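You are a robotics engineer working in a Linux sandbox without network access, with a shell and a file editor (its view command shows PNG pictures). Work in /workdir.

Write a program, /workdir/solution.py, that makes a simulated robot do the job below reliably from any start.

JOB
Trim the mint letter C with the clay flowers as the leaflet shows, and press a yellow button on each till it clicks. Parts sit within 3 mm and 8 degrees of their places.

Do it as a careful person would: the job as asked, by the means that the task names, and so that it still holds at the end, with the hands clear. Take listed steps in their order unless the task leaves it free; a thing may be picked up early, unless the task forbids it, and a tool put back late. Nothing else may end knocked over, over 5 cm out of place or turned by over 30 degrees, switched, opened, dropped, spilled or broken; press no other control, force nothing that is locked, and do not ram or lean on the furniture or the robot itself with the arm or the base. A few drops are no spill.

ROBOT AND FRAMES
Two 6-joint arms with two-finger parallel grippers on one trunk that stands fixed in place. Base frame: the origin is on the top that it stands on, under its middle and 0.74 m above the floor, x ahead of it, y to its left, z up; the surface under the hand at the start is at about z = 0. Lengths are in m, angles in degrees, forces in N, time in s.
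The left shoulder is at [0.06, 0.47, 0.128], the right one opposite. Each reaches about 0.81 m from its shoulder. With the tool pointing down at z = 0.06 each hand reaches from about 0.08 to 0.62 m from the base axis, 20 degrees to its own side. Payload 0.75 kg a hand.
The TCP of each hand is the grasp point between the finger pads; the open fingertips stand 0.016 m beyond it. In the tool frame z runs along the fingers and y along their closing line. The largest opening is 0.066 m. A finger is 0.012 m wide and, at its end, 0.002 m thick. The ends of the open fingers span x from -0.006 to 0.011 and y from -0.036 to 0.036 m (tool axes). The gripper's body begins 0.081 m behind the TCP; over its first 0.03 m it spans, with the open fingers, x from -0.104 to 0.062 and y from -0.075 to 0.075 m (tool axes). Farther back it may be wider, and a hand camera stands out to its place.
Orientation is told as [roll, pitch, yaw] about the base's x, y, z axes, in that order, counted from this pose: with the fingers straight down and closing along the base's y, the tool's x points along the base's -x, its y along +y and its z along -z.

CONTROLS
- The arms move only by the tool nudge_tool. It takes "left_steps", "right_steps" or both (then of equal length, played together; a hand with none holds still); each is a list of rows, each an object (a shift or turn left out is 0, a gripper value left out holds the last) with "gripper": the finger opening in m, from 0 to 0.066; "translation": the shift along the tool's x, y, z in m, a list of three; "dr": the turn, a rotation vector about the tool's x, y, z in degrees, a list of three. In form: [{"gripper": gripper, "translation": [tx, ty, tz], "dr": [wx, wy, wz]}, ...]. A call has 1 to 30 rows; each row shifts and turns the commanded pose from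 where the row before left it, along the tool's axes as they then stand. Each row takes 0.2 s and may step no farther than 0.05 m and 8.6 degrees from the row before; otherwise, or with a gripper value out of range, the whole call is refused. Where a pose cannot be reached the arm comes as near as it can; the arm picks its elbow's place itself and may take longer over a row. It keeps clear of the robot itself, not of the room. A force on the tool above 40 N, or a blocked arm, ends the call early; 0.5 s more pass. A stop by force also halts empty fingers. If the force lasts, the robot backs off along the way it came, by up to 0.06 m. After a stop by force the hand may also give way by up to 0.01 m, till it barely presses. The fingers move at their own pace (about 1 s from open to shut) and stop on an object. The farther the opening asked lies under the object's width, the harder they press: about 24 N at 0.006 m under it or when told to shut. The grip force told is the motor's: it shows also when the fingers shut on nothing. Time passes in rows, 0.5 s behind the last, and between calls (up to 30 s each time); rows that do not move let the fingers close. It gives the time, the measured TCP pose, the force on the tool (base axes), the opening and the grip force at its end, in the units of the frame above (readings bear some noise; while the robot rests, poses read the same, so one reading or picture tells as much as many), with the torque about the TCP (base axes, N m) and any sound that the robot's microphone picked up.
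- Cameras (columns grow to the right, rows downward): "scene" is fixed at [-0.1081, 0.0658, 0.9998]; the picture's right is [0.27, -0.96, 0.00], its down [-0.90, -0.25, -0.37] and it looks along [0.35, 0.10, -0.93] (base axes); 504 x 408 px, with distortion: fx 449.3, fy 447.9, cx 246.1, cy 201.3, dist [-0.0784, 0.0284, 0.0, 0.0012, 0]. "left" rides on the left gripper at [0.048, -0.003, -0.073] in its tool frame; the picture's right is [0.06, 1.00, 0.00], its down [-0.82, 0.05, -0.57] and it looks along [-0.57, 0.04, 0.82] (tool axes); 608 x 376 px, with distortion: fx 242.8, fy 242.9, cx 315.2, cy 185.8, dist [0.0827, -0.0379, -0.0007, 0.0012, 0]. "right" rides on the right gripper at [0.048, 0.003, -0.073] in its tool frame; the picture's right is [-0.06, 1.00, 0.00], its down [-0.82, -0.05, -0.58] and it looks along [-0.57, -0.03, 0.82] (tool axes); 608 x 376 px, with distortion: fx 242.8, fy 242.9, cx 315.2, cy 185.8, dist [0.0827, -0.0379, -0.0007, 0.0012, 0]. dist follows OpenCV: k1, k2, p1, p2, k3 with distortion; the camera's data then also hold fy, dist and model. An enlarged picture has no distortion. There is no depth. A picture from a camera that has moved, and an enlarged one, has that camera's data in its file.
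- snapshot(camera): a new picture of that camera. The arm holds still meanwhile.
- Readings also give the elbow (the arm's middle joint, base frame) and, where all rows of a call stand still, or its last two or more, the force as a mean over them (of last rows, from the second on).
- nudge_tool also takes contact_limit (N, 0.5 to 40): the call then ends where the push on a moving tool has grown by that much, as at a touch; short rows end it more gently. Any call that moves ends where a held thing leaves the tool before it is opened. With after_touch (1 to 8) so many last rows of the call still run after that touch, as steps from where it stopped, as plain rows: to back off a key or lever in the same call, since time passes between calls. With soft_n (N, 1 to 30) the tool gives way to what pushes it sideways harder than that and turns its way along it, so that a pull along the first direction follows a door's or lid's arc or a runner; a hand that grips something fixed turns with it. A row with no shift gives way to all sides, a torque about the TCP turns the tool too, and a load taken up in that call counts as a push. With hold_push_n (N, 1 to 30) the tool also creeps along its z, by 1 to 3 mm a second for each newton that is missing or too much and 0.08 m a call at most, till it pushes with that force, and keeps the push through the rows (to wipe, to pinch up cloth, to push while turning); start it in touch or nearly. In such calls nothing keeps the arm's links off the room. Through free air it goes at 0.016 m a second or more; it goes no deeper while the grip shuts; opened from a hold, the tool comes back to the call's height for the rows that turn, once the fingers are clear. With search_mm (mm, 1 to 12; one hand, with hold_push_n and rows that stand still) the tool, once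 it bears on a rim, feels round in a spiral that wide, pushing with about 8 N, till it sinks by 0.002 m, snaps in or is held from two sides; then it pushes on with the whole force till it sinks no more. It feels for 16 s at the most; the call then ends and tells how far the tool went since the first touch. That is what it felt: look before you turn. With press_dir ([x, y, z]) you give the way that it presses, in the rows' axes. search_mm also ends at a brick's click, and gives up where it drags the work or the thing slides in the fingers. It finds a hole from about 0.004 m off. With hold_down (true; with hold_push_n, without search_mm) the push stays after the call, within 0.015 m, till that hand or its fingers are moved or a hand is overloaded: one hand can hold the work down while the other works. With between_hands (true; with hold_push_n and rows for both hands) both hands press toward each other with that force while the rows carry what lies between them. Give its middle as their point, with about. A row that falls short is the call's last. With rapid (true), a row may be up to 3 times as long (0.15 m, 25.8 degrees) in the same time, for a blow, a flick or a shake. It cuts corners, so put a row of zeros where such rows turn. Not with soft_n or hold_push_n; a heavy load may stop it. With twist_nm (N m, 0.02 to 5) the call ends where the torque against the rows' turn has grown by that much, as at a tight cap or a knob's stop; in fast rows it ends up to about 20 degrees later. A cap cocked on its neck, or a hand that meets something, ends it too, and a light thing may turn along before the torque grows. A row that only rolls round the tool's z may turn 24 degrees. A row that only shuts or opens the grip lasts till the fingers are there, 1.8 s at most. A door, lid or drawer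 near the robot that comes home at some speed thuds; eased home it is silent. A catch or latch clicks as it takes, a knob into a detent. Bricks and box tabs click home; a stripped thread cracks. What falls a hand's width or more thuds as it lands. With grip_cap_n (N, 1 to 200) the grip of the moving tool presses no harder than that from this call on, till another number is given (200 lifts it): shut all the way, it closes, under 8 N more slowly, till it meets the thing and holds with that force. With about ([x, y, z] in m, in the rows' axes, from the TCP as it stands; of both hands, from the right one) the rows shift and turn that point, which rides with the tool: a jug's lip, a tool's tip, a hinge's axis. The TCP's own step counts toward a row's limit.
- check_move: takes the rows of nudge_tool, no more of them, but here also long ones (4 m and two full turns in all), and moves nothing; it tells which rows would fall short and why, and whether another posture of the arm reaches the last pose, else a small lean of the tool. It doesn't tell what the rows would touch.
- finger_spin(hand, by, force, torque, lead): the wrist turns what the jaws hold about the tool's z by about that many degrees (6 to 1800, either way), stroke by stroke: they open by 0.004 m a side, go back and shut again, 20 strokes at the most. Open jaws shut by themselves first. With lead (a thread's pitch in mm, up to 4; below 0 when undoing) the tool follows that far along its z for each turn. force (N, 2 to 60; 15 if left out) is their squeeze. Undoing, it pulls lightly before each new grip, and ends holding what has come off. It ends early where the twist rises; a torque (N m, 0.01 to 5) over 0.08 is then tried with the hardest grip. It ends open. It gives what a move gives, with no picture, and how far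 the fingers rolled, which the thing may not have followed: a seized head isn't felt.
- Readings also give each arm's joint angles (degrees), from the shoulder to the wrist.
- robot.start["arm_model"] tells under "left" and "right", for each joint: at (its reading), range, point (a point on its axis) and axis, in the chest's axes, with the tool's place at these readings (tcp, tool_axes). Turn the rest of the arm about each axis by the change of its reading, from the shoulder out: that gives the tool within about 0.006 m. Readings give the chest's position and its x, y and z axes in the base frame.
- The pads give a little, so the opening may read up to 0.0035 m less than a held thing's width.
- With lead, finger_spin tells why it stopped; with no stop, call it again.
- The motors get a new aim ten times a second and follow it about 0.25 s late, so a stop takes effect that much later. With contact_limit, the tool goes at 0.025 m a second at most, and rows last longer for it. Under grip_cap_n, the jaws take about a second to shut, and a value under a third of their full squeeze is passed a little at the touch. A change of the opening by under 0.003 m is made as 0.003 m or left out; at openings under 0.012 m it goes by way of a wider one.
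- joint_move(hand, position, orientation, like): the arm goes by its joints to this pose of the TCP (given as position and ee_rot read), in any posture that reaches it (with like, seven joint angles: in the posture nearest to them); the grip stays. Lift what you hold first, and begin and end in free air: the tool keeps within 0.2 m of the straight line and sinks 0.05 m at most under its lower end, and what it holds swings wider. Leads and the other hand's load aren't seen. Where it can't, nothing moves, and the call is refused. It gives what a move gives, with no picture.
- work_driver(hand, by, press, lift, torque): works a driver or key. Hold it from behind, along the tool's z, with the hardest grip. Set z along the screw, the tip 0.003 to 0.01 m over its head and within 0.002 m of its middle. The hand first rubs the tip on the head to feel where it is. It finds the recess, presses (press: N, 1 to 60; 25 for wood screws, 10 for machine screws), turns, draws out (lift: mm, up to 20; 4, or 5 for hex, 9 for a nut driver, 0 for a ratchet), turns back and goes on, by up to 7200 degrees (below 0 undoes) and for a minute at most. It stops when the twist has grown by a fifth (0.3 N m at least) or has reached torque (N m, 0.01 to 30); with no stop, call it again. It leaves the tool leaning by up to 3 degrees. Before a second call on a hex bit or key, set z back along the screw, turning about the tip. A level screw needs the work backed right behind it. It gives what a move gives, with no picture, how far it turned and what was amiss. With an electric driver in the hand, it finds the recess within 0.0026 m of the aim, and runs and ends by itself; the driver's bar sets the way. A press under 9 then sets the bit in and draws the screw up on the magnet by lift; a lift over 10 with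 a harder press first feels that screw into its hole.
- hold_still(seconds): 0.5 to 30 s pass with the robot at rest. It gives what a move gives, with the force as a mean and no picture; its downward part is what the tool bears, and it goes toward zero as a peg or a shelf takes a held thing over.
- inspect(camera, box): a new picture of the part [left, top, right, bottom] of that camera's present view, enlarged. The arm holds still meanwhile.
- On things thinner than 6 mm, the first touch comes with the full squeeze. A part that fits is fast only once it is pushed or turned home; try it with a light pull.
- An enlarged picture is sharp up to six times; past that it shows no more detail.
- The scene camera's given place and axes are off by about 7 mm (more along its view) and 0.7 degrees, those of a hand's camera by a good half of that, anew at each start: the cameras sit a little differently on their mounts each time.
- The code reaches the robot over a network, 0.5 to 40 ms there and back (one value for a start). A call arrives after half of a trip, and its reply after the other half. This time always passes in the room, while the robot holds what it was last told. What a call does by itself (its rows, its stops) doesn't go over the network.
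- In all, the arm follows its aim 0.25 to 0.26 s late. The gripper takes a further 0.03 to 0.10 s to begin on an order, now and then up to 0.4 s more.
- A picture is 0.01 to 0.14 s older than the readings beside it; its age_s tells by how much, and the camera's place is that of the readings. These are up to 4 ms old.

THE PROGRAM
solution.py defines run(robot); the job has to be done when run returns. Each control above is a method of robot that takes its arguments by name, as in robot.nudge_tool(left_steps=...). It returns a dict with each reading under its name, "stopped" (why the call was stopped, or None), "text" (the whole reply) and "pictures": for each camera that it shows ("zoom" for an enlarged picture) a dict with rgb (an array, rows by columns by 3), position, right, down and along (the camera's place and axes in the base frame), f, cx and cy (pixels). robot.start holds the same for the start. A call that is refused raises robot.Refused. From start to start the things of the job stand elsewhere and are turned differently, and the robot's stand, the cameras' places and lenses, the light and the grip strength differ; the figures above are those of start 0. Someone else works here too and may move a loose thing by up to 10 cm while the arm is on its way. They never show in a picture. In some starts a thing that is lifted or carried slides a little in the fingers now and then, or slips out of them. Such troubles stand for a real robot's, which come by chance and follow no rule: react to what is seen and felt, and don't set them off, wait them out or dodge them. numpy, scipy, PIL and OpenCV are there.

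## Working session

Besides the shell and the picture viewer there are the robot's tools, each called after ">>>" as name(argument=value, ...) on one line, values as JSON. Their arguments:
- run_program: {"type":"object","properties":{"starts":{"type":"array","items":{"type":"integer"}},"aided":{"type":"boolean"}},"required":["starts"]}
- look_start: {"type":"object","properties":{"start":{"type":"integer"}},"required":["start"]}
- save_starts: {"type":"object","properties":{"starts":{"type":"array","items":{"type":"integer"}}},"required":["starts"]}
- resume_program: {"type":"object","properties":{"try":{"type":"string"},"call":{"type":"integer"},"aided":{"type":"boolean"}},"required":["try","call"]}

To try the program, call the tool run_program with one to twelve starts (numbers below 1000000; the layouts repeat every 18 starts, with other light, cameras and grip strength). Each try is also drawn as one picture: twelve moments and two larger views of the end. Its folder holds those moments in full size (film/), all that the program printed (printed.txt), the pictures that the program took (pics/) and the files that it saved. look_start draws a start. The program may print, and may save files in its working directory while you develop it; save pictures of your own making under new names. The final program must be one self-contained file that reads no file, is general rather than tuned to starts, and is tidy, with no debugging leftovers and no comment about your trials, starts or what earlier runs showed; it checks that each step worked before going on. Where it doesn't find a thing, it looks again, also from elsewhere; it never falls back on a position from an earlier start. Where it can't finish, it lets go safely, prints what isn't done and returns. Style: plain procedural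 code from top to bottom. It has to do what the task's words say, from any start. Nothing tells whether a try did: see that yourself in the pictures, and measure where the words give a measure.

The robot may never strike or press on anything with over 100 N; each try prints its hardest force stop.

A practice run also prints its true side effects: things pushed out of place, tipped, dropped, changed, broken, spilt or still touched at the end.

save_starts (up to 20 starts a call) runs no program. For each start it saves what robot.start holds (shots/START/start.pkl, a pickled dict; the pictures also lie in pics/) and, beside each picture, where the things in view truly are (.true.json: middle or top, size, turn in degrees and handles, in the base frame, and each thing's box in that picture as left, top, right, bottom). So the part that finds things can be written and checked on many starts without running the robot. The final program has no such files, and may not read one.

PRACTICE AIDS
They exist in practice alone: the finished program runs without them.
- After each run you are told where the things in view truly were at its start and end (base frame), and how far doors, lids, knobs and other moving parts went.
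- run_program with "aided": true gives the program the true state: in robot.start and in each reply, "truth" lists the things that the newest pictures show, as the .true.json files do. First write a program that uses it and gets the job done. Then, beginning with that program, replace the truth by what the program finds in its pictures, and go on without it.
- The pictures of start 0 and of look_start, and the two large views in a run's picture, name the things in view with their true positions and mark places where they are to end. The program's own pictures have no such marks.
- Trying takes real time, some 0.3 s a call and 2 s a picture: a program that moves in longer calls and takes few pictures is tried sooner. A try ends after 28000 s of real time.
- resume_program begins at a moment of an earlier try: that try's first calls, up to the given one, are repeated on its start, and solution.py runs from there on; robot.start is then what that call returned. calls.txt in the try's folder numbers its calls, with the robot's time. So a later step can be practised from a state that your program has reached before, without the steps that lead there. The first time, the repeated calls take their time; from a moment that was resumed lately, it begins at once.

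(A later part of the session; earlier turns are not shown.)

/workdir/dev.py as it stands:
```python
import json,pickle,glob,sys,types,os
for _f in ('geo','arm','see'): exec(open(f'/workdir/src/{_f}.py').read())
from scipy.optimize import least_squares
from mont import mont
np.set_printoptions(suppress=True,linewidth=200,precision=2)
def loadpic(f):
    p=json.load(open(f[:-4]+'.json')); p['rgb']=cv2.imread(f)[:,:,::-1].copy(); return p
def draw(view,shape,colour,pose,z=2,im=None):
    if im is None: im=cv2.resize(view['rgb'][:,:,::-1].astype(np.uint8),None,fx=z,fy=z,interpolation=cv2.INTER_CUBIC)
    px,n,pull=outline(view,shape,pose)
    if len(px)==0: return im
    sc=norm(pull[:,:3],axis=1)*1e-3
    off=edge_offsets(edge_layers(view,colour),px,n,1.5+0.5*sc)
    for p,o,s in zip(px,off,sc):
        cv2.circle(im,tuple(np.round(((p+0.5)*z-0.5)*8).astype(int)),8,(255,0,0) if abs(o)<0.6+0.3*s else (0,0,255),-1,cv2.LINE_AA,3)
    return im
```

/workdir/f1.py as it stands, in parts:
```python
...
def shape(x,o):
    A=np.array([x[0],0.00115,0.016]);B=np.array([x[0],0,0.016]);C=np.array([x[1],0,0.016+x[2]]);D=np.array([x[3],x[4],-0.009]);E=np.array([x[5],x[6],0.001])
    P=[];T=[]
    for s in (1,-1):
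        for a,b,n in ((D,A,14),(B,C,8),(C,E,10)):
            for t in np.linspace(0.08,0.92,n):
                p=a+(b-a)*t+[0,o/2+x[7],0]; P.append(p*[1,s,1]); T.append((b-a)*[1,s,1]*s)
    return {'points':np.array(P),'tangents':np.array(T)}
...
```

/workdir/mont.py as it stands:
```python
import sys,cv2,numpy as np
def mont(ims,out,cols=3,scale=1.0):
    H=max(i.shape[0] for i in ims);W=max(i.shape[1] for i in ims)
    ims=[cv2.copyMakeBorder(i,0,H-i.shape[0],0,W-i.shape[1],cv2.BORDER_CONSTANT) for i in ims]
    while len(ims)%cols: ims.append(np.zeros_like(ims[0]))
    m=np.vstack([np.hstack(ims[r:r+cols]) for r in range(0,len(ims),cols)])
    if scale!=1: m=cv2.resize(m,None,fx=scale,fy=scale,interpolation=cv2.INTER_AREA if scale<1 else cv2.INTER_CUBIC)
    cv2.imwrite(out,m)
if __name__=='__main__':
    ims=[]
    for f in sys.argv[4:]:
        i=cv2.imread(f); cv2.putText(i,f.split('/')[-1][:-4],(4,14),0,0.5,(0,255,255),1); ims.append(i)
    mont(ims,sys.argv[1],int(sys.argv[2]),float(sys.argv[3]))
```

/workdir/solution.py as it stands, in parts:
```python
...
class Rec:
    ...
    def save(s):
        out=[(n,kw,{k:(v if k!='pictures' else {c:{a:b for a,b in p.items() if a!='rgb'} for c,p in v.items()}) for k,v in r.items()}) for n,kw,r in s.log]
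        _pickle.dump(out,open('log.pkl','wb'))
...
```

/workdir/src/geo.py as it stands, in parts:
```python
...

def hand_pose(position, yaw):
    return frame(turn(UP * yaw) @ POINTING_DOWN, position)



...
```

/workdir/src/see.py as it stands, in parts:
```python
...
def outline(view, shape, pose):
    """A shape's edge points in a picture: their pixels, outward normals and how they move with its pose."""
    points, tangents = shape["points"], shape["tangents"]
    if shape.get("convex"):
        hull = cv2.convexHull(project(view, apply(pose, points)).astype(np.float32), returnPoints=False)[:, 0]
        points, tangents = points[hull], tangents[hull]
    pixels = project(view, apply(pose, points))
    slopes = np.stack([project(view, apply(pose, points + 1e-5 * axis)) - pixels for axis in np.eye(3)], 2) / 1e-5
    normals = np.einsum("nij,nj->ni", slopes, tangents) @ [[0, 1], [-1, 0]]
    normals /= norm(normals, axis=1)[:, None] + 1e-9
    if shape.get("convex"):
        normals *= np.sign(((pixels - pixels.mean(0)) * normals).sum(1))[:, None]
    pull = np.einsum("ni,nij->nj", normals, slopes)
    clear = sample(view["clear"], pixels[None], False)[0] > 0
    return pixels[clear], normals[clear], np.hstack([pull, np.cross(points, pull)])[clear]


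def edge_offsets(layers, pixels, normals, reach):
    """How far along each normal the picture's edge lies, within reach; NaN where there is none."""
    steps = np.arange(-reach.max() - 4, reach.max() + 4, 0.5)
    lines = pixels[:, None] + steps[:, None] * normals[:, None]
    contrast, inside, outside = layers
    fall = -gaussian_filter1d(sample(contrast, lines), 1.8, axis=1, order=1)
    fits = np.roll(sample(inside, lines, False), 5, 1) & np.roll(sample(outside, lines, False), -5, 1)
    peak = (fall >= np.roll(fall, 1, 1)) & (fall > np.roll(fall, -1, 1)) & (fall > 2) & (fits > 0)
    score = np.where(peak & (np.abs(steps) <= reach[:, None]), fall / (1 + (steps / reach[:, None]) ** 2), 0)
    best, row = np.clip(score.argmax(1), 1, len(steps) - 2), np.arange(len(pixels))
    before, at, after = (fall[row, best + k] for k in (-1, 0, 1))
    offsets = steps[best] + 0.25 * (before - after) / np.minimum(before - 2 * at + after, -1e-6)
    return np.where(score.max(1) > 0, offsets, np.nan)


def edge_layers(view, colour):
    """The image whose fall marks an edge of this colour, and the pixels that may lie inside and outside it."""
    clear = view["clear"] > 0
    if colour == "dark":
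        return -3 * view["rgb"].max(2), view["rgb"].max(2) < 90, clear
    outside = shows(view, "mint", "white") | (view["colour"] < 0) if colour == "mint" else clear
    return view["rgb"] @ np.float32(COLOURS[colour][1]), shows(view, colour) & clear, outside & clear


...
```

View /workdir/v/a.png

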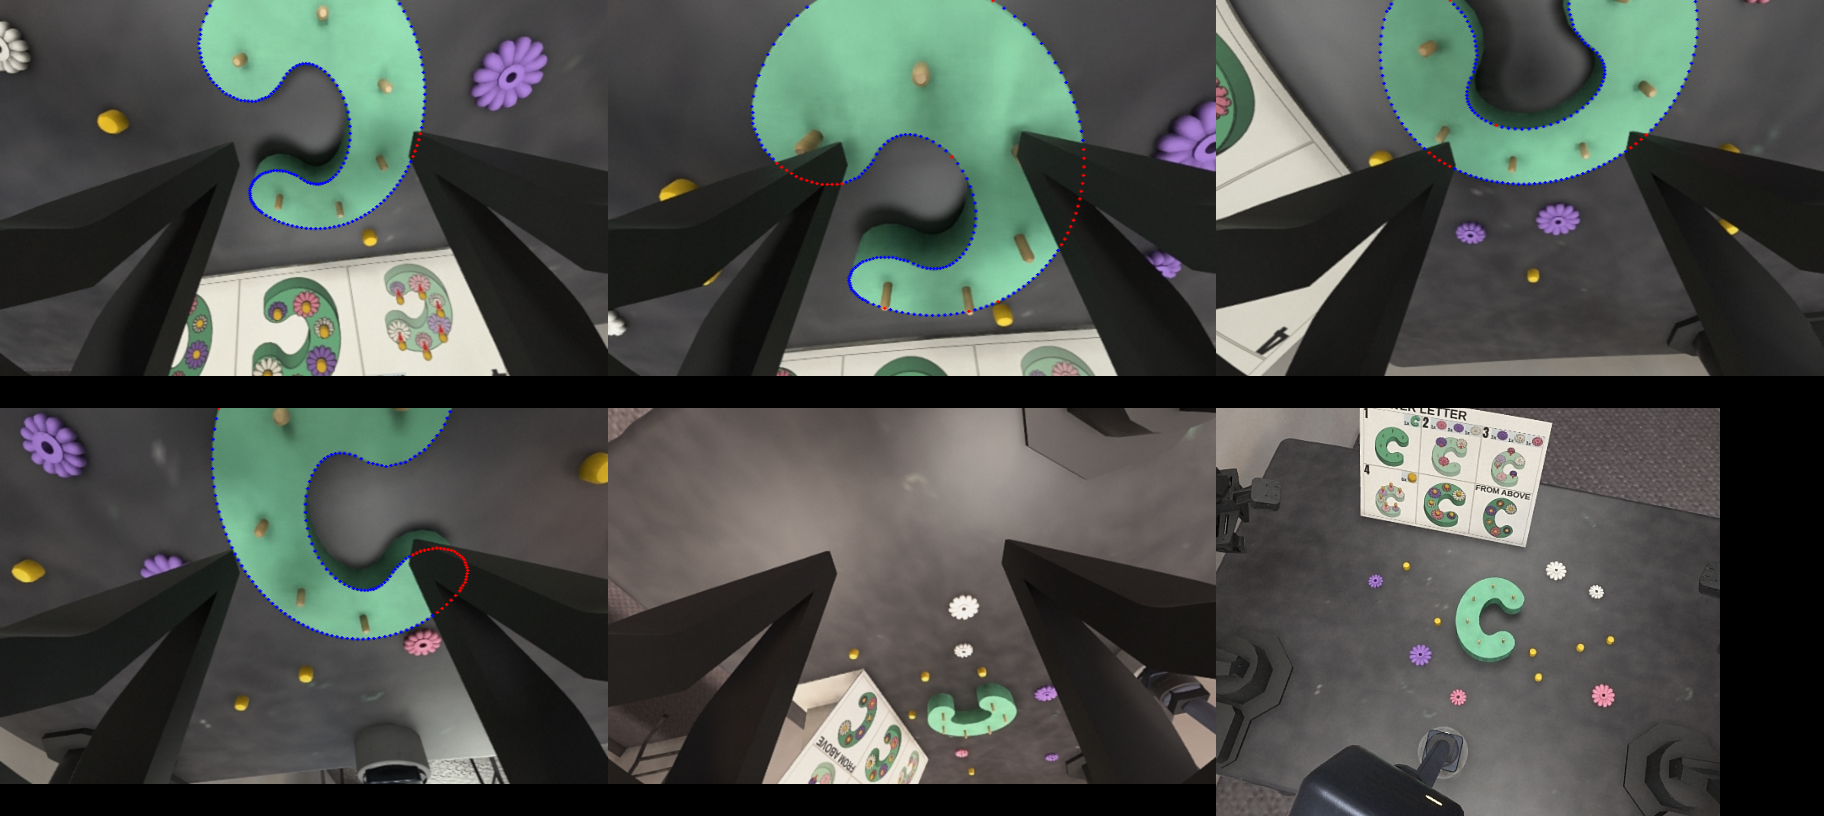

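```bash
cd /workdir && mkdir -p old && cp src/*.py old/ && rm src/geo.py src/arm.py src/see.py && cat > src/a_geo.py <<'EOF'
"""Trims the mint letter C with the clay flowers as the leaflet shows and presses a button onto each.

Things are located by fitting their outlines to the hand cameras' pictures. Every fit also corrects a model of
the arms' joint errors, and the last millimetres of each move are steered by sight. Lengths are in m and angles
in radians. A hand's pose is that of the point between its fingertips.
"""
import cv2
import numpy as np
from scipy.ndimage import gaussian_filter1d
from scipy.spatial.transform import Rotation

# The leaflet's design, in the order of its steps: peg (counted from the C's upper end), size and colour.
# Every flower has a petal pointing the way that the C opens.
DESIGN = [(4, "large", "pink"), (2, "large", "purple"), (0, "large", "white"),
          (5, "small", "purple"), (3, "small", "white"), (1, "small", "pink")]

WIDTH = {"large": 0.049, "small": 0.034, "button": 0.016}
FLOWER_HEIGHT = 0.009
BUTTON_HEIGHT = 0.0132
LETTER_HEIGHT = 0.030
PEG_HEIGHT = 0.018
STROKE = 0.026
LEAFLET_WIDTH, LEAFLET_DEPTH, LEAFLET_HEIGHT, LEAFLET_LEAN = 0.42, 0.193, 0.265, np.radians(27)

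HANDS = ("left", "right")
OPEN = 0.066
TRAVEL_HEIGHT = 0.07
UP = np.array([0.0, 0.0, 1.0])
POINTING_DOWN = np.diag([-1.0, 1.0, -1.0])
inv = np.linalg.inv
norm = np.linalg.norm


# ---- Geometry ----

def turn(vector):
    return cv2.Rodrigues(np.asarray(vector, float))[0]


def turn_of(matrix):
    return Rotation.from_matrix(matrix).as_rotvec()


def frame(rotation=None, origin=(0, 0, 0)):
    pose = np.eye(4)
    pose[:3, :3] = np.eye(3) if rotation is None else rotation
    pose[:3, 3] = origin
    return pose


def upright(origin, yaw=0.0):
    return frame(turn(UP * yaw), origin)


def yaw_of(pose):
    return np.arctan2(pose[1, 0], pose[0, 0])


def raised(pose, by):
    return frame(None, UP * by) @ pose


def nudge(shift):
    """The change of pose given by three lengths and a rotation vector."""
    return frame(turn(shift[3:]), shift[:3])


def spread_of(lengths, degrees):
    """The covariance of such a change."""
    return np.diag(np.r_[np.broadcast_to(lengths, 3), np.radians(np.broadcast_to(degrees, 3))] ** 2)


def apply(pose, points):
    return np.asarray(points) @ pose[:3, :3].T + pose[:3, 3]


def squared_up(axes):
    u, _, v = np.linalg.svd(np.array(axes, float).T)
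    return u @ v


def wrap(angle, period=2 * np.pi):
    return (angle + period / 2) % period - period / 2


def pose_error(goal, pose):
    return np.r_[goal[:3, 3] - pose[:3, 3], turn_of(goal[:3, :3] @ pose[:3, :3].T)]


# ---- Shapes: edge curves that run anticlockwise round a thing ----

def arc(radius, height, angles):
    return np.c_[radius * np.cos(angles), radius * np.sin(angles), np.full(len(angles), height)]


def circle(radius, height, count):
    return arc(radius, height, np.arange(count) * 2 * np.pi / count)


def shape_of(curves, convex=False):
    tangents = np.vstack([np.gradient(curve, axis=0) for curve in curves])
    return {"points": np.vstack(curves), "tangents": tangents / norm(tangents, axis=1)[:, None], "convex": convex}


def letter_spine(count):
    """Evenly spaced points on the middle line of the C's top face. It opens toward +x."""
    angles = np.radians(np.linspace(48, 312, 2000))
    line = arc(1, 0, angles) * [0.054, 0.072, 0] + [0.0089, 0, 0]
    length = np.r_[0, np.cumsum(norm(np.diff(line, axis=0), axis=1))]
    return line[np.searchsorted(length, np.linspace(0, length[-1], count))]


def letter_shape():
    spine = letter_spine(90)
    outward = (spine - [0.0089, 0, 0]) / np.array([0.054, 0.072, 1]) ** 2
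    outward /= norm(outward, axis=1)[:, None]
    ends = []
    for centre, side in ((spine[-1], outward[-1]), (spine[0], -outward[0])):
        angles = np.arctan2(side[1], side[0]) + np.linspace(0.15, np.pi - 0.15, 26)
        sixteen_sided = STROKE * np.cos(np.pi / 16) / np.cos(wrap(angles - np.pi / 16, np.pi / 8))
        ends.append(centre + arc(sixteen_sided, 0, angles))
    return shape_of([spine + STROKE * outward, ends[0], (spine - STROKE * outward)[::-2], ends[1]])


def flower_shape(width):
    tip = arc(0.104 * width, 0.0046, np.radians(np.linspace(-54, 54, 7))) + [0.396 * width, 0, 0]
    petals = [tip @ turn(UP * k * np.pi / 6).T for k in range(12)]
    return shape_of(petals + [circle(0.0034, FLOWER_HEIGHT, 24)[::-1]])


def finger_corners(opening, side):
    """The line round a fingertip as its camera sees it: down the outer edge, along the end, up the inner edge."""
    corners = np.array([[0.0096, 0.0133, -0.025], [0.0051, 0.0011, 0], [0.0051, -0.0001, 0],
                        [-0.0051, -0.0001, 0.0002], [-0.0107, 0.0014, -0.015]])
    return (corners + [0, opening / 2, 0]) * [1, side, 1]


def finger_shape(opening):
    curves = []
    for side in (1, -1):
        corners = finger_corners(opening, side)
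        curves += [np.linspace(corners[k], corners[k + 1], 12)[1:-1][::side] for k in (0, 2, 3)]
    return shape_of(curves)


SPINE = letter_spine(41)
PEGS = letter_spine(6)
SHAPES = {"letter": letter_shape(), "large": flower_shape(WIDTH["large"]), "small": flower_shape(WIDTH["small"]),
          "button": shape_of([circle(0.008, 0, 48), circle(0.008, 0.0092, 48), circle(0.0058, BUTTON_HEIGHT, 48)], True)}
EOF
cat > src/b_see.py <<'EOF'


# ---- Pictures ----

# For each colour: log(red / green) and log(blue / green), and the mix of channels that sets it off best.
COLOURS = {"white": ((0.05, -0.03), (1, -1, 1)), "mint": ((-0.30, -0.20), (0, 1, 0)),
           "pink": ((0.40, 0.12), (2, -2, 0)), "purple": ((0.28, 0.44), (0, -1.5, 1.5)),
           "yellow": ((0.15, -0.85), (0.5, 0.5, -1))}


def view_of(picture):
    rgb = picture["rgb"].astype(np.float32)
    tint = np.log((rgb[..., [0, 2]] + 4) / (rgb[..., [1]] + 4))
    nearest = np.argmin([((tint - np.float32(own)) ** 2).sum(2) for own, _ in COLOURS.values()], 0)
    return {"rgb": rgb, "colour": np.where(rgb.max(2) > 45, nearest, -1), "clear": np.ones(rgb.shape[:2], np.uint8),
            "focus": np.array([picture["f"], picture.get("fy", picture["f"])]),
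            "centre": np.array([picture["cx"], picture["cy"]]), "dist": picture.get("dist", [0] * 5),
            "camera": frame(squared_up([picture["right"], picture["down"], picture["along"]]), picture["position"])}


def shows(view, *colours):
    return np.isin(view["colour"], [list(COLOURS).index(colour) for colour in colours])


def project(view, points):
    """The pixels of points given in the camera's frame."""
    flat = points[..., :2] / np.maximum(points[..., 2:], 1e-3)
    square = np.minimum((flat ** 2).sum(-1, keepdims=True), 2.5)
    k1, k2, p1, p2, k3 = view["dist"]
    flat = flat * (1 + square * (k1 + square * (k2 + square * k3)) + 2 * (np.clip(flat, -2, 2) @ [p2, p1])[..., None])
    return np.clip((flat + square * [p2, p1]) * view["focus"] + view["centre"], -9e3, 9e3)


def sample(image, pixels):
    return cv2.remap(image, pixels.astype(np.float32), None, cv2.INTER_LINEAR)


def sample_mask(mask, pixels):
    return cv2.remap(mask.astype(np.uint8), pixels.astype(np.float32), None, cv2.INTER_NEAREST) > 0


def hiding(view, *bodies):
    """The view without what lies behind these convex bodies, given as points in the camera's frame."""
    clear = view["clear"].copy()
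    for points in bodies:
        hull = cv2.convexHull(np.round(project(view, points)).astype(np.int32))
        cv2.fillConvexPoly(clear, hull, 0)
        cv2.polylines(clear, [hull], True, 0, 4)
    return dict(view, clear=clear)


def outline(view, shape, pose):
    """A shape's visible edge points: their pixels, their outward normals and how far a nudge moves them outward."""
    points, tangents = shape["points"], shape["tangents"]
    if shape["convex"]:
        hull = cv2.convexHull(project(view, apply(pose, points)).astype(np.float32), returnPoints=False)[:, 0]
        points, tangents = points[hull], tangents[hull]
    pixels = project(view, apply(pose, points))
    slopes = np.stack([project(view, apply(pose, points + 1e-5 * axis)) - pixels for axis in np.eye(3)], 2) / 1e-5
    normals = np.einsum("nij,nj->ni", slopes, tangents) @ [[0, 1], [-1, 0]]
    normals /= norm(normals, axis=1)[:, None] + 1e-9
    if shape["convex"]:
        normals *= np.sign(((pixels - pixels.mean(0)) * normals).sum(1))[:, None]
    pull = np.einsum("ni,nij->nj", normals, slopes)
    clear = sample_mask(view["clear"], np.stack([pixels - 3 * normals, pixels + 3 * normals])).all(0)
    return pixels[clear], normals[clear], np.hstack([pull, np.cross(points, pull)])[clear]


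def edge_layers(view, colour):
    """The image whose fall marks an edge of this colour, and the pixels that may lie inside and outside it."""
    clear = view["clear"] > 0
    if colour == "dark":
        return -3 * view["rgb"].max(2), view["rgb"].max(2) < 90, clear
    outside = shows(view, "mint", "white") | (view["colour"] < 0) if colour == "mint" else clear
    return view["rgb"] @ np.float32(COLOURS[colour][1]), shows(view, colour) & clear, outside & clear


def edge_offsets(layers, pixels, normals, reach):
    """How far along each normal the picture's edge lies, within reach; NaN where there is none."""
    steps = np.arange(-reach.max() - 4, reach.max() + 4, 0.5)
    lines = pixels[:, None] + steps[:, None] * normals[:, None]
    contrast, inside, outside = layers
    fall = -gaussian_filter1d(sample(contrast, lines), 1.8, axis=1, order=1)
    fits = np.roll(sample_mask(inside, lines), 4, 1) & np.roll(sample_mask(outside, lines), -4, 1)
    peak = fits & (fall > 2) & (fall >= np.roll(fall, 1, 1)) & (fall > np.roll(fall, -1, 1))
    score = np.where(peak & (np.abs(steps) <= reach[:, None]), fall / (1 + (steps / reach[:, None]) ** 2), 0)
    best, row = np.clip(score.argmax(1), 1, len(steps) - 2), np.arange(len(pixels))
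    before, at, after = (fall[row, best + k] for k in (-1, 0, 1))
    offsets = steps[best] + 0.25 * (before - after) / np.minimum(before - 2 * at + after, -1e-6)
    return np.where(score.max(1) > 0, offsets, np.nan)


def fit(view, shape, colour, guess, spread, reach, starts=(np.zeros(6),)):
    """Fits a shape's pose in the camera's frame to the edges within reach, from each of the nudges in starts.

    The guess has the covariance spread. The result tells what share of the visible outline agrees.
    """
    layers, results = edge_layers(view, colour), []
    for shift in starts:
        left, agreeing = spread, np.zeros(1, bool)
        for distance in reach * 0.65 ** np.arange(9):
            pixels, normals, pull = outline(view, shape, guess @ nudge(shift))
            if len(pixels) < 12:
                agreeing = np.zeros(1, bool)
                break
            per_mm = norm(pull[:, :3], axis=1) / 1000
            span = np.clip(distance * 1000 * per_mm, 1.5 + 0.5 * per_mm, 60)
            offsets = edge_offsets(layers, pixels, normals, span)
            agreeing, found = np.abs(offsets) < 0.6 + 0.3 * per_mm, np.isfinite(offsets)
            wanted = np.nan_to_num(offsets) + pull @ shift
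            for _ in range(4):
                weight = found / (1 + ((wanted - pull @ shift) / (0.3 * span)) ** 2)
                weight *= min(1, 30 / max(found.sum(), 1)) / (0.2 ** 2 + (0.06 * per_mm) ** 2)
                left = inv(inv(spread) + pull.T @ (pull * weight[:, None]))
                shift = left @ (pull.T @ (weight * wanted))
        results.append({"pose": guess @ nudge(shift), "shift": shift, "spread": left,
                        "count": agreeing.sum(), "share": agreeing.mean()})
    return max(results, key=lambda result: result["share"] * result["count"])
EOF
cat > src/c_arm.py <<'EOF'


# ---- Arms ----

JOINTS = [0, 1, 3, 4, 5, 6]
FINGERTIPS = frame(None, (0.004, 0, 0.014))


def new_arm(robot, hand, faults):
    """faults holds the estimated errors of the six joint readings and the sag of shoulder and elbow."""
    start = robot.start
    model = start["arm_model"][hand]
    chest = frame(squared_up(start["chest axes"]), start["chest position"])
    axes = np.array(model["axis"])[JOINTS] @ chest[:3, :3].T
    arm = {"robot": robot, "hand": hand, "faults": faults, "zero": np.radians(model["at"])[JOINTS],
           "axes": axes / norm(axes, axis=1)[:, None], "points": apply(chest, np.array(model["point"])[JOINTS]),
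           "tool": chest @ frame(squared_up(model["tool_axes"]), model["tcp"]) @ FINGERTIPS,
           "lag": np.zeros((2, 6)), "way": np.zeros(6, int), "aim": None}
    arm["shoulder"] = arm["points"][1]
    take_readings(arm, start)
    arm["read mount"] = arm["mount"] = inv(arm["read pose"]) @ view_of(start["pictures"][hand])["camera"]
    return arm


def forward(arm, joints, faults=None):
    """The hand's pose and Jacobian at these joint readings: as it is read or, with faults, as it truly is."""
    angles = joints - arm["zero"]
    if faults is not None:
        angles = angles + faults[:6]
        angles[1:3] += faults[6:] * np.sin([joints[1] + 0.2, joints[1] + joints[2]])
    pose, axes, points = np.eye(4), [], []
    for axis, point, angle in zip(arm["axes"], arm["points"], angles):
        axes.append(pose[:3, :3] @ axis)
        points.append(apply(pose, point))
        rotation = turn(axis * angle)
        pose = pose @ frame(rotation, point - rotation @ point)
    pose = pose @ arm["tool"]
    return pose, np.hstack([np.cross(axes, pose[:3, 3] - points), axes]).T


def inverse(arm, goal, joints, faults=None):
    for _ in range(30):
        pose, jacobian = forward(arm, joints, faults)
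        error = pose_error(goal, pose)
        if norm(error) < 2e-5:
            break
        step = np.linalg.solve(jacobian.T @ jacobian + 1e-6 * np.eye(6), jacobian.T @ error)
        joints = joints + step / max(1, np.abs(step).max() / 0.3)
    return joints


def hand_of(arm):
    return forward(arm, arm["joints"], arm["faults"])[0]


def take_readings(arm, reply):
    hand = arm["hand"]
    rotation = Rotation.from_euler("xyz", reply[hand + "_ee_rot"], degrees=True).as_matrix()
    arm["read pose"] = frame(rotation @ POINTING_DOWN, reply[hand + "_position"]) @ FINGERTIPS
    arm["joints"] = inverse(arm, arm["read pose"], np.radians(reply[hand + "_joint angles"])[JOINTS])
    arm["opening"] = reply[hand + "_gripper_width"]
    return reply


def command(arm, rows, **options):
    return take_readings(arm, arm["robot"].nudge_tool(**{arm["hand"] + "_steps": rows}, **options))


def reset_aim(arm):
    """Commands the pose that the arm has, so that the commanded pose is known."""
    aim = forward(arm, arm["joints"] + usual_lag(arm, arm["joints"]).mean(0))[0]
    tool = aim @ inv(FINGERTIPS)
    orientation = Rotation.from_matrix(tool[:3, :3] @ POINTING_DOWN).as_euler("xyz", degrees=True)
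    take_readings(arm, arm["robot"].joint_move(hand=arm["hand"], position=tool[:3, 3].tolist(),
                                               orientation=orientation.tolist(),
                                               like=np.insert(np.degrees(arm["joints"]), 2, 0).tolist()))
    arm["aim"] = aim


def usual_lag(arm, joints):
    """How far each joint's aim has to lead it, for falling and for rising angles."""
    reach = norm((forward(arm, joints)[0][:3, 3] - arm["shoulder"])[:2])
    return np.radians([[-0.1, -0.6 - 3.5 * reach, -0.6, -0.1, -0.2, -0.15],
                       [0.13, 0.15 - 0.9 * reach, -0.05, 0.07, 0.2, 0.2]])


def send(arm, aims, grip=None):
    """Takes the commanded pose through these poses."""
    rows = []
    for aim in aims:
        step = FINGERTIPS @ inv(arm["aim"]) @ aim @ inv(FINGERTIPS)
        parts = int(max(norm(step[:3, 3]) / 0.048, norm(turn_of(step[:3, :3])) / 0.148)) + 1
        part = turn_of(step[:3, :3]) / parts
        rows += [{"translation": (turn(-k * part) @ step[:3, 3] / parts).tolist(), "dr": np.degrees(part).tolist()}
                 for k in range(parts)]
        arm["aim"] = aim
    if grip is not None:
        rows[0]["gripper"] = float(min(grip, OPEN))
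    for first in range(0, len(rows), 30):
        reply = command(arm, rows[first:first + 30])
        if reply["stopped"]:
            arm["aim"] = None
            raise RuntimeError(f"the {arm['hand']} arm was stopped: {reply['stopped']}")
    return reply


def follow(arm, path, grip=None):
    """Takes the joints through these readings, each led by its lag in the way that it turns, and learns the lag."""
    aims, last, way = [], arm["joints"], arm["way"]
    lead = inverse(arm, arm["aim"], last) - last
    moved = np.zeros(6, bool)
    for joints in path:
        turning = np.abs(joints - last) > np.radians(0.02)
        way = np.where(turning, joints > last, way)
        lead = np.where(turning, (usual_lag(arm, joints) + arm["lag"])[way, range(6)], lead)
        last = np.where(turning, joints, last)
        moved |= turning
        aims.append(forward(arm, joints + lead)[0])
    reply = send(arm, aims, grip)
    short = np.where(moved, path[-1] - arm["joints"], 0).clip(-0.01, 0.01)
    arm["lag"][way, range(6)] += 0.7 * short
    arm["lag"][1 - way, range(6)] += 0.2 * short
    arm["way"] = way
    return reply


def posture_of(arm, pose):
    """A hand pose as bearing and distance from the shoulder, height, wrist roll and two leans."""
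    offset = pose[:2, 3] - arm["shoulder"][:2]
    bearing = np.arctan2(offset[1], offset[0])
    yaw, pitch, roll = Rotation.from_matrix(pose[:3, :3] @ POINTING_DOWN).as_euler("ZYX")
    return np.array([bearing, norm(offset), pose[2, 3], wrap(yaw - bearing), pitch, roll])


def pose_of(arm, posture):
    bearing, distance, height, twist, pitch, roll = posture
    rotation = Rotation.from_euler("ZYX", [bearing + twist, pitch, roll]).as_matrix() @ POINTING_DOWN
    return frame(rotation, arc(distance, height, [bearing])[0] + arm["shoulder"] * [1, 1, 0])


def go(arm, goal, grip=None, pace=0.035):
    """Moves the hand to a pose, easing in and out, at most pace a row."""
    if arm["aim"] is None:
        reset_aim(arm)
    start = posture_of(arm, hand_of(arm))
    change = posture_of(arm, goal) - start
    size = max(norm(change[:3] * [start[1], 1, 1]) / pace, norm([change[0] + change[3], *change[4:]]) / 0.13,
               abs(change[3]) / 0.15, 1e-3)
    count = int(np.ceil(size + 2 * min(1, size ** 0.5)))
    ramp = np.minimum(np.minimum(np.arange(count) + 1, 0.5 * (count - np.arange(count)) ** 1.5), 2.5)
    path = [arm["joints"]]
    for share in np.cumsum(ramp) / ramp.sum():
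        path.append(inverse(arm, pose_of(arm, start + share * change), path[-1], arm["faults"]))
    return follow(arm, path[1:], grip)


def set_grip(arm, opening, **options):
    return command(arm, [{"gripper": float(np.clip(opening, 0, OPEN))}], **options)
EOF
cat > src/d_find.py <<'EOF'


# ---- Locating things ----

CELL = 0.002
MAP_ORIGIN = np.array([-0.16, -0.6])
MAP = np.dstack(np.meshgrid(MAP_ORIGIN[0] + CELL * np.arange(460), MAP_ORIGIN[1] + CELL * np.arange(600)))
FAULT_DOUBT = np.radians([1, 2, 2, 2, 2, 3, 1, 1])
FAULT_DRIFT = np.radians([0.03, 0.04, 0.05, 0.12, 0.12, 0.15, 0, 0])
PETAL_STARTS = [np.radians([0, 0, 0, 0, 0, yaw]) for yaw in (0, -10, 10)]


def new_job(robot):
    """The state holds each arm's faults and the letter's x, y and yaw; doubt is its covariance."""
    state = np.zeros(19)
    return {"robot": robot, "state": state, "doubt": np.diag(np.r_[FAULT_DOUBT, FAULT_DOUBT, 1, 1, 1] ** 2),
            "arms": {hand: new_arm(robot, hand, state[8 * k:8 * k + 8]) for k, hand in enumerate(HANDS)},
            "letter seen": False, "leaflet": None, "loose": [], "flowers": {}, "buttons": set()}


def letter_of(state):
    return upright([*state[16:18], LETTER_HEIGHT], state[18])


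def loosen_letter(job, length, degrees):
    job["doubt"][16:, 16:] += np.diag([length, length, np.radians(degrees)]) ** 2


def look(arm, around=None, size=0.0):
    """A picture from the hand's camera, with the fingers masked; enlarged if a point in its frame is given."""
    if around is None:
        picture = arm["robot"].snapshot(camera=arm["hand"])["pictures"][arm["hand"]]
    else:
        lens = view_of(arm["robot"].start["pictures"][arm["hand"]])
        half = size / 2 * lens["focus"][0] / around[2]
        middle = np.clip(project(lens, around), half, np.array(lens["clear"].shape[::-1]) - half)
        box = np.r_[middle - half, middle + half].astype(int).tolist()
        picture = arm["robot"].inspect(camera=arm["hand"], box=box)["pictures"]["zoom"]
    view = view_of(picture)
    arm["joints"] = inverse(arm, view["camera"] @ inv(arm["read mount"]), arm["joints"])
    return without_fingers(dict(view, arm=arm, joints=arm["joints"], opening=arm["opening"]))


def without_fingers(view):
    bodies = []
    for side in (1, -1):
        outer, tip, near, far, inner = finger_corners(view["opening"], side)
        outer, inner, aside = tip + 2.1 * (outer - tip), far + 4.7 * (inner - far), np.array([0, 0.12 * side, 0])
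        bodies += [[tip, near, far, inner, outer], [outer, inner, inner + aside, outer + aside]]
    view = dict(view, clear=np.ones_like(view["clear"]))
    return hiding(view, *apply_each(inv(view["arm"]["mount"]), bodies))


def apply_each(pose, bodies):
    return [apply(pose, body) for body in bodies]


def camera_of(view, state=None):
    """Where the camera truly stood."""
    arm = view["arm"]
    faults = arm["faults"] if state is None else state[8 * HANDS.index(arm["hand"]):][:8]
    return forward(arm, view["joints"], faults)[0] @ arm["mount"]


def calibrate_mount(arm, views):
    """Finds how the camera sits on the hand from the fingertips, which stay dark in all the views."""
    view = dict(views[0], rgb=np.percentile([v["rgb"] for v in views], 70, axis=0).astype(np.float32),
                clear=np.ones_like(views[0]["clear"]))
    starts = [np.array([x, 0, z, 0, 0, 0]) for x in (-0.004, 0.004) for z in (-0.005, 0.005)]
    found = fit(view, finger_shape(view["opening"]), "dark", inv(arm["read mount"]), spread_of(0.005, 0.2), 0.006, starts)
    if found["share"] > 0.8:
        arm["mount"] = inv(found["pose"])
    return found["share"] > 0.8


def observe(job, view, kind, colour, place_of, slack, reach, starts=(np.zeros(6),), needed=0.6):
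    """Fits a thing expected at place_of(state) and corrects the state by it, as in a Kalman filter.

    Returns the thing's pose, or None if the picture doesn't show it there.
    """
    state, first = job["state"], 8 * HANDS.index(view["arm"]["hand"])
    guess = inv(camera_of(view)) @ place_of(state)
    slopes = np.zeros((6, len(state)))
    for k in [*range(first, first + 8), 16, 17, 18]:
        changed = state + 1e-4 * np.eye(len(state))[k]
        slopes[:, k] = pose_error(inv(camera_of(view, changed) @ guess) @ place_of(changed), np.eye(4)) / 1e-4
    doubt = job["doubt"].copy()
    doubt[first:first + 8, first:first + 8] += np.diag(FAULT_DRIFT ** 2)
    spread = slopes @ doubt @ slopes.T + slack
    found = fit(view, SHAPES[kind], colour, guess, spread, reach, starts)
    if found["share"] < needed or found["count"] < 25 or found["shift"] @ inv(spread) @ found["shift"] > 40:
        return None
    gain = doubt @ slopes.T @ inv(spread)
    state += gain @ found["shift"]
    job["doubt"] = doubt - gain @ (spread - found["spread"]) @ gain.T
    return camera_of(view) @ found["pose"]


def overhead(view, height):
    """For each cell of the map, its pixel in the view and whether the view shows it."""
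    points = apply(inv(camera_of(view)), np.dstack([MAP, np.full(MAP.shape[:2], height)]))
    pixels = project(view, points).astype(np.float32)
    return pixels, sample_mask(view["clear"], pixels) & (points[..., 2] > 0.02)


def best_match(image, template_at, yaws):
    """The score, place and yaw at which a template, a function of points in its own frame, suits the map best."""
    best = (-np.inf, None, None)
    for yaw in yaws:
        template = template_at(yaw).astype(np.float32)
        half = len(template) // 2
        padded = cv2.copyMakeBorder(image.astype(np.float32), half, half, half, half, cv2.BORDER_CONSTANT)
        _, score, _, cell = cv2.minMaxLoc(cv2.matchTemplate(padded, template, cv2.TM_CCORR))
        if score > best[0]:
            best = (score, MAP_ORIGIN + CELL * np.array(cell), yaw)
    return best


def template_points(size, yaw):
    line = CELL * np.arange(-int(size / 2 / CELL), int(size / 2 / CELL) + 1)
    return np.dstack(np.meshgrid(line, line)) @ turn(UP * yaw)[:2, :2]


def beside_letter(points):
    """How far points in the letter's frame lie outside its outline."""
    return norm(points[..., None, :2] - SPINE[:, :2], axis=-1).min(-1) - STROKE


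def track_letter(job, view):
    """The letter's pose in a view that shows it about where it is expected."""
    letter = inv(camera_of(view)) @ letter_of(job["state"])
    flowers = [circle(WIDTH[size] / 2, 0.005, 12) + PEGS[peg] for peg, size in job["flowers"].items()]
    return observe(job, hiding(view, *apply_each(letter, flowers)), "letter", "mint", letter_of,
                   spread_of(0.0001, 0.1), 0.008)


def find_letter(job, view):
    """Searches a whole view for the letter."""
    pixels, seen = overhead(view, LETTER_HEIGHT)
    mint = sample_mask(shows(view, "mint"), pixels) & seen
    table = sample_mask(shows(view, "white") | (view["colour"] < 0), pixels) & seen
    paper = table & (sample(view["rgb"][..., 1].copy(), pixels) > 170)
    if mint.sum() * CELL ** 2 < 0.003:
        return None

    def template_at(yaw):
        gap = beside_letter(template_points(0.24, yaw))
        return np.where(gap < 0, 1, np.where(gap < 0.012, -0.5, 0))

    _, place, yaw = best_match(mint * 1.0 - table - paper * 0.5, template_at, np.radians(np.arange(0, 360, 6)))
    kept = job["state"].copy(), job["doubt"].copy()
    job["state"][16:] = *place, yaw
    loosen_letter(job, 0.1, 30)
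    found = track_letter(job, view)
    if found is None:
        job["state"][:], job["doubt"] = kept
    job["letter seen"] |= found is not None
    return found


def find_leaflet(job, views):
    """Finds the middle of the bright sheet's lower edge, with x pointing behind it."""
    total, count = 0, 1e-6
    for view in views:
        pixels, seen = overhead(view, 0.002)
        paper = shows(view, "white") & (view["rgb"][..., 1] > 1.5 * np.median(view["rgb"][..., 1][view["clear"] > 0]))
        total, count = total + np.where(sample_mask(paper, pixels), 1, -1) * seen, count + seen

    def template_at(yaw):
        x, y = np.abs(template_points(0.5, yaw) - [0.012, 0]).transpose(2, 0, 1)
        sheet = (x < 0.012) & (y < LEAFLET_WIDTH / 2)
        before = (template_points(0.5, yaw)[..., 0] < 0.008) & (x < 0.036) & (y < LEAFLET_WIDTH / 2 + 0.03) & ~sheet
        return sheet / sheet.sum() - before / before.sum()

    score, place, yaw = best_match(total / count, template_at, np.radians(np.arange(-45, 46, 1.5)))
    if score > 0.7:
        job["leaflet"] = upright([*place, 0], yaw)
    return score


def leaflet_shadow(job, eye):
    """The part of the map that the leaflet hides from a point."""
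    back = LEAFLET_HEIGHT * np.tan(LEAFLET_LEAN)
    corners = apply(job["leaflet"], [[x, side * (LEAFLET_WIDTH / 2 + 0.008), z] for side in (1, -1)
                                     for x, z in ((-0.004, 0), (back, LEAFLET_HEIGHT), (LEAFLET_DEPTH, 0))])
    shadow = eye[:2] + (corners - eye)[:, :2] * eye[2] / np.maximum(eye[2] - corners[:, 2:], 0.005)
    hull = cv2.convexHull(np.round((shadow - MAP_ORIGIN) / CELL).astype(np.int32))
    return cv2.fillConvexPoly(np.zeros(MAP.shape[:2], np.uint8), hull, 1) > 0


def spot_parts(job, view):
    """The blobs in a view that look like loose flowers or buttons."""
    pixels, seen = overhead(view, 0.005)
    eye = camera_of(view)[:3, 3]
    seen &= ~leaflet_shadow(job, eye) & (norm(MAP - eye[:2], axis=2) < 2.2 * eye[2])
    light = sample(view["rgb"][..., 2].copy(), pixels)
    ground = cv2.medianBlur(np.where(seen, light, np.median(light[seen])).astype(np.uint8), 51) * 1.0
    border = cv2.dilate((~seen).astype(np.uint8), np.ones((3, 3))) > 0
    letter, parts = letter_of(job["state"]), []
    for colour in ("white", "pink", "purple", "yellow"):
        mask = sample_mask(shows(view, colour), pixels) & seen
        if colour == "white":
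            mask &= light > np.minimum(1.45 * ground, 0.5 * ground + 120) + 5
        mask = cv2.morphologyEx(mask.astype(np.uint8), cv2.MORPH_OPEN, np.ones((2, 2)), anchor=(0, 0))
        for contour in cv2.findContours(mask, cv2.RETR_EXTERNAL, cv2.CHAIN_APPROX_NONE)[0]:
            if len(contour) < 14:
                continue
            hull = cv2.convexHull(contour)
            cell, axes, _ = cv2.minAreaRect(hull)
            width, length = CELL * (np.sort(axes) + 0.7)
            place, height = MAP_ORIGIN + CELL * np.array(cell), 0.0
            on_top = eye + (np.r_[place, 0.005] - eye) * (eye[2] - LETTER_HEIGHT - 0.005) / (eye[2] - 0.005)
            in_letter = apply(inv(letter), on_top)
            if beside_letter(in_letter) < 0:
                place, height, width = on_top[:2], LETTER_HEIGHT, width * (eye[2] - on_top[2]) / (eye[2] - 0.005)
            kind = "button" if colour == "yellow" else "large" if width > 0.0415 else "small"
            placed = job["buttons"] if kind == "button" else job["flowers"]
            if height and any(norm((in_letter - PEGS[peg])[:2]) < 0.02 for peg in placed):
                continue
            misfit = abs(np.log(width / WIDTH[kind])) + 1 - cv2.contourArea(contour) / max(cv2.contourArea(hull), 1)
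            cut = border[contour[:, 0, 1], contour[:, 0, 0]].mean() > 0.05
            if misfit < 0.45 and length < (2.4 if kind == "button" else 1.5) * WIDTH[kind]:
                parts.append({"kind": kind, "colour": colour, "place": np.r_[place, height],
                              "doubt": misfit + 0.3 * cut + norm(place - eye[:2]) / 2 + eye[2] / 2})
    return parts


def note_parts(job, parts):
    """Adds spotted parts to those known; of two sightings of one part the surer one stays."""
    for part in parts:
        same = [known for known in job["loose"] if known["colour"] == part["colour"]
                and norm((known["place"] - part["place"])[:2]) < 0.015 + WIDTH[part["kind"]] / 2]
        if not same:
            job["loose"].append(part)
        elif part["doubt"] < same[0]["doubt"]:
            same[0].update(part)


def sweep(job, arm, distance, bearing):
    """Pictures of the table all round, from high above a point on the arm's own side."""
    bearing *= -np.sign(arm["shoulder"][1])
    twists = np.radians([-150, -90, -30, 30, 90, 150])
    views = []
    for twist in twists if posture_of(arm, hand_of(arm))[3] < 0 else twists[::-1]:
        go(arm, pose_of(arm, [bearing, distance, 0.22, twist, 0, 0]), OPEN)
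        views.append(look(arm))
    return views


def park(job, arm):
    go(arm, pose_of(arm, [0, 0.22, 0.22, np.sign(posture_of(arm, hand_of(arm))[3]) * 0.5, 0, 0]), OPEN)
EOF
cat > src/z_log.py <<'EOF'


import pickle as _pickle, time as _time, traceback as _tb
class Rec:
    def __init__(s,robot):
        s._r=robot; s.start=robot.start; s.Refused=robot.Refused; s.log=[('start',{},robot.start)]; s.n=0; s.last=robot.start; s.truth=robot.start.get('truth'); s.notes=[]
    def __getattr__(s,name):
        f=getattr(s._r,name)
        def call(**kw):
            r=f(**kw); s.n+=1
            s.log.append((name,kw,r))
            if 'left_position' in r: s.last=r
            if r.get('truth') is not None: s.truth=r['truth']
            return r
        return call
    def save(s):
        out=[(n,kw,{k:(v if k!='pictures' else {c:{a:b for a,b in p.items() if a!='rgb'} for c,p in v.items()}) for k,v in r.items()}) for n,kw,r in s.log]
        _pickle.dump(out,open('log.pkl','wb')); _pickle.dump(s.notes,open('notes.pkl','wb'))
np.set_printoptions(suppress=True,linewidth=200,precision=2)
EOF
cat > t1.py <<'EOF'

def run(robot):
    robot=Rec(robot)
    try:
        job=new_job(robot)
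        L,R=job['arms'].values()
        for arm in sorted((L,R),key=lambda a:-abs(hand_of(a)[1,3])): park(job,arm)
        for arm in (L,R):
            sweep(job,arm,0.33,0.9); park(job,arm)
    except Exception: _tb.print_exc()
    robot.save()
EOF
cat src/*.py t1.py > solution.py
sed -i "s#^for _f in .*#for _f in sorted(glob.glob('/workdir/src/[a-y]_*.py')): exec(compile(open(_f).read(),_f,'exec'))#" dev.py; python3 -c "
from dev import *
print(PEGS*1e3)"
```

```text
[[ 45.03  53.51   0.  ]
 [ -5.48  69.4    0.  ]
 [-40.94  27.73   0.  ]
 [-40.89 -27.88   0.  ]
 [ -5.36 -69.44   0.  ]
 [ 45.03 -53.51   0.  ]]
```

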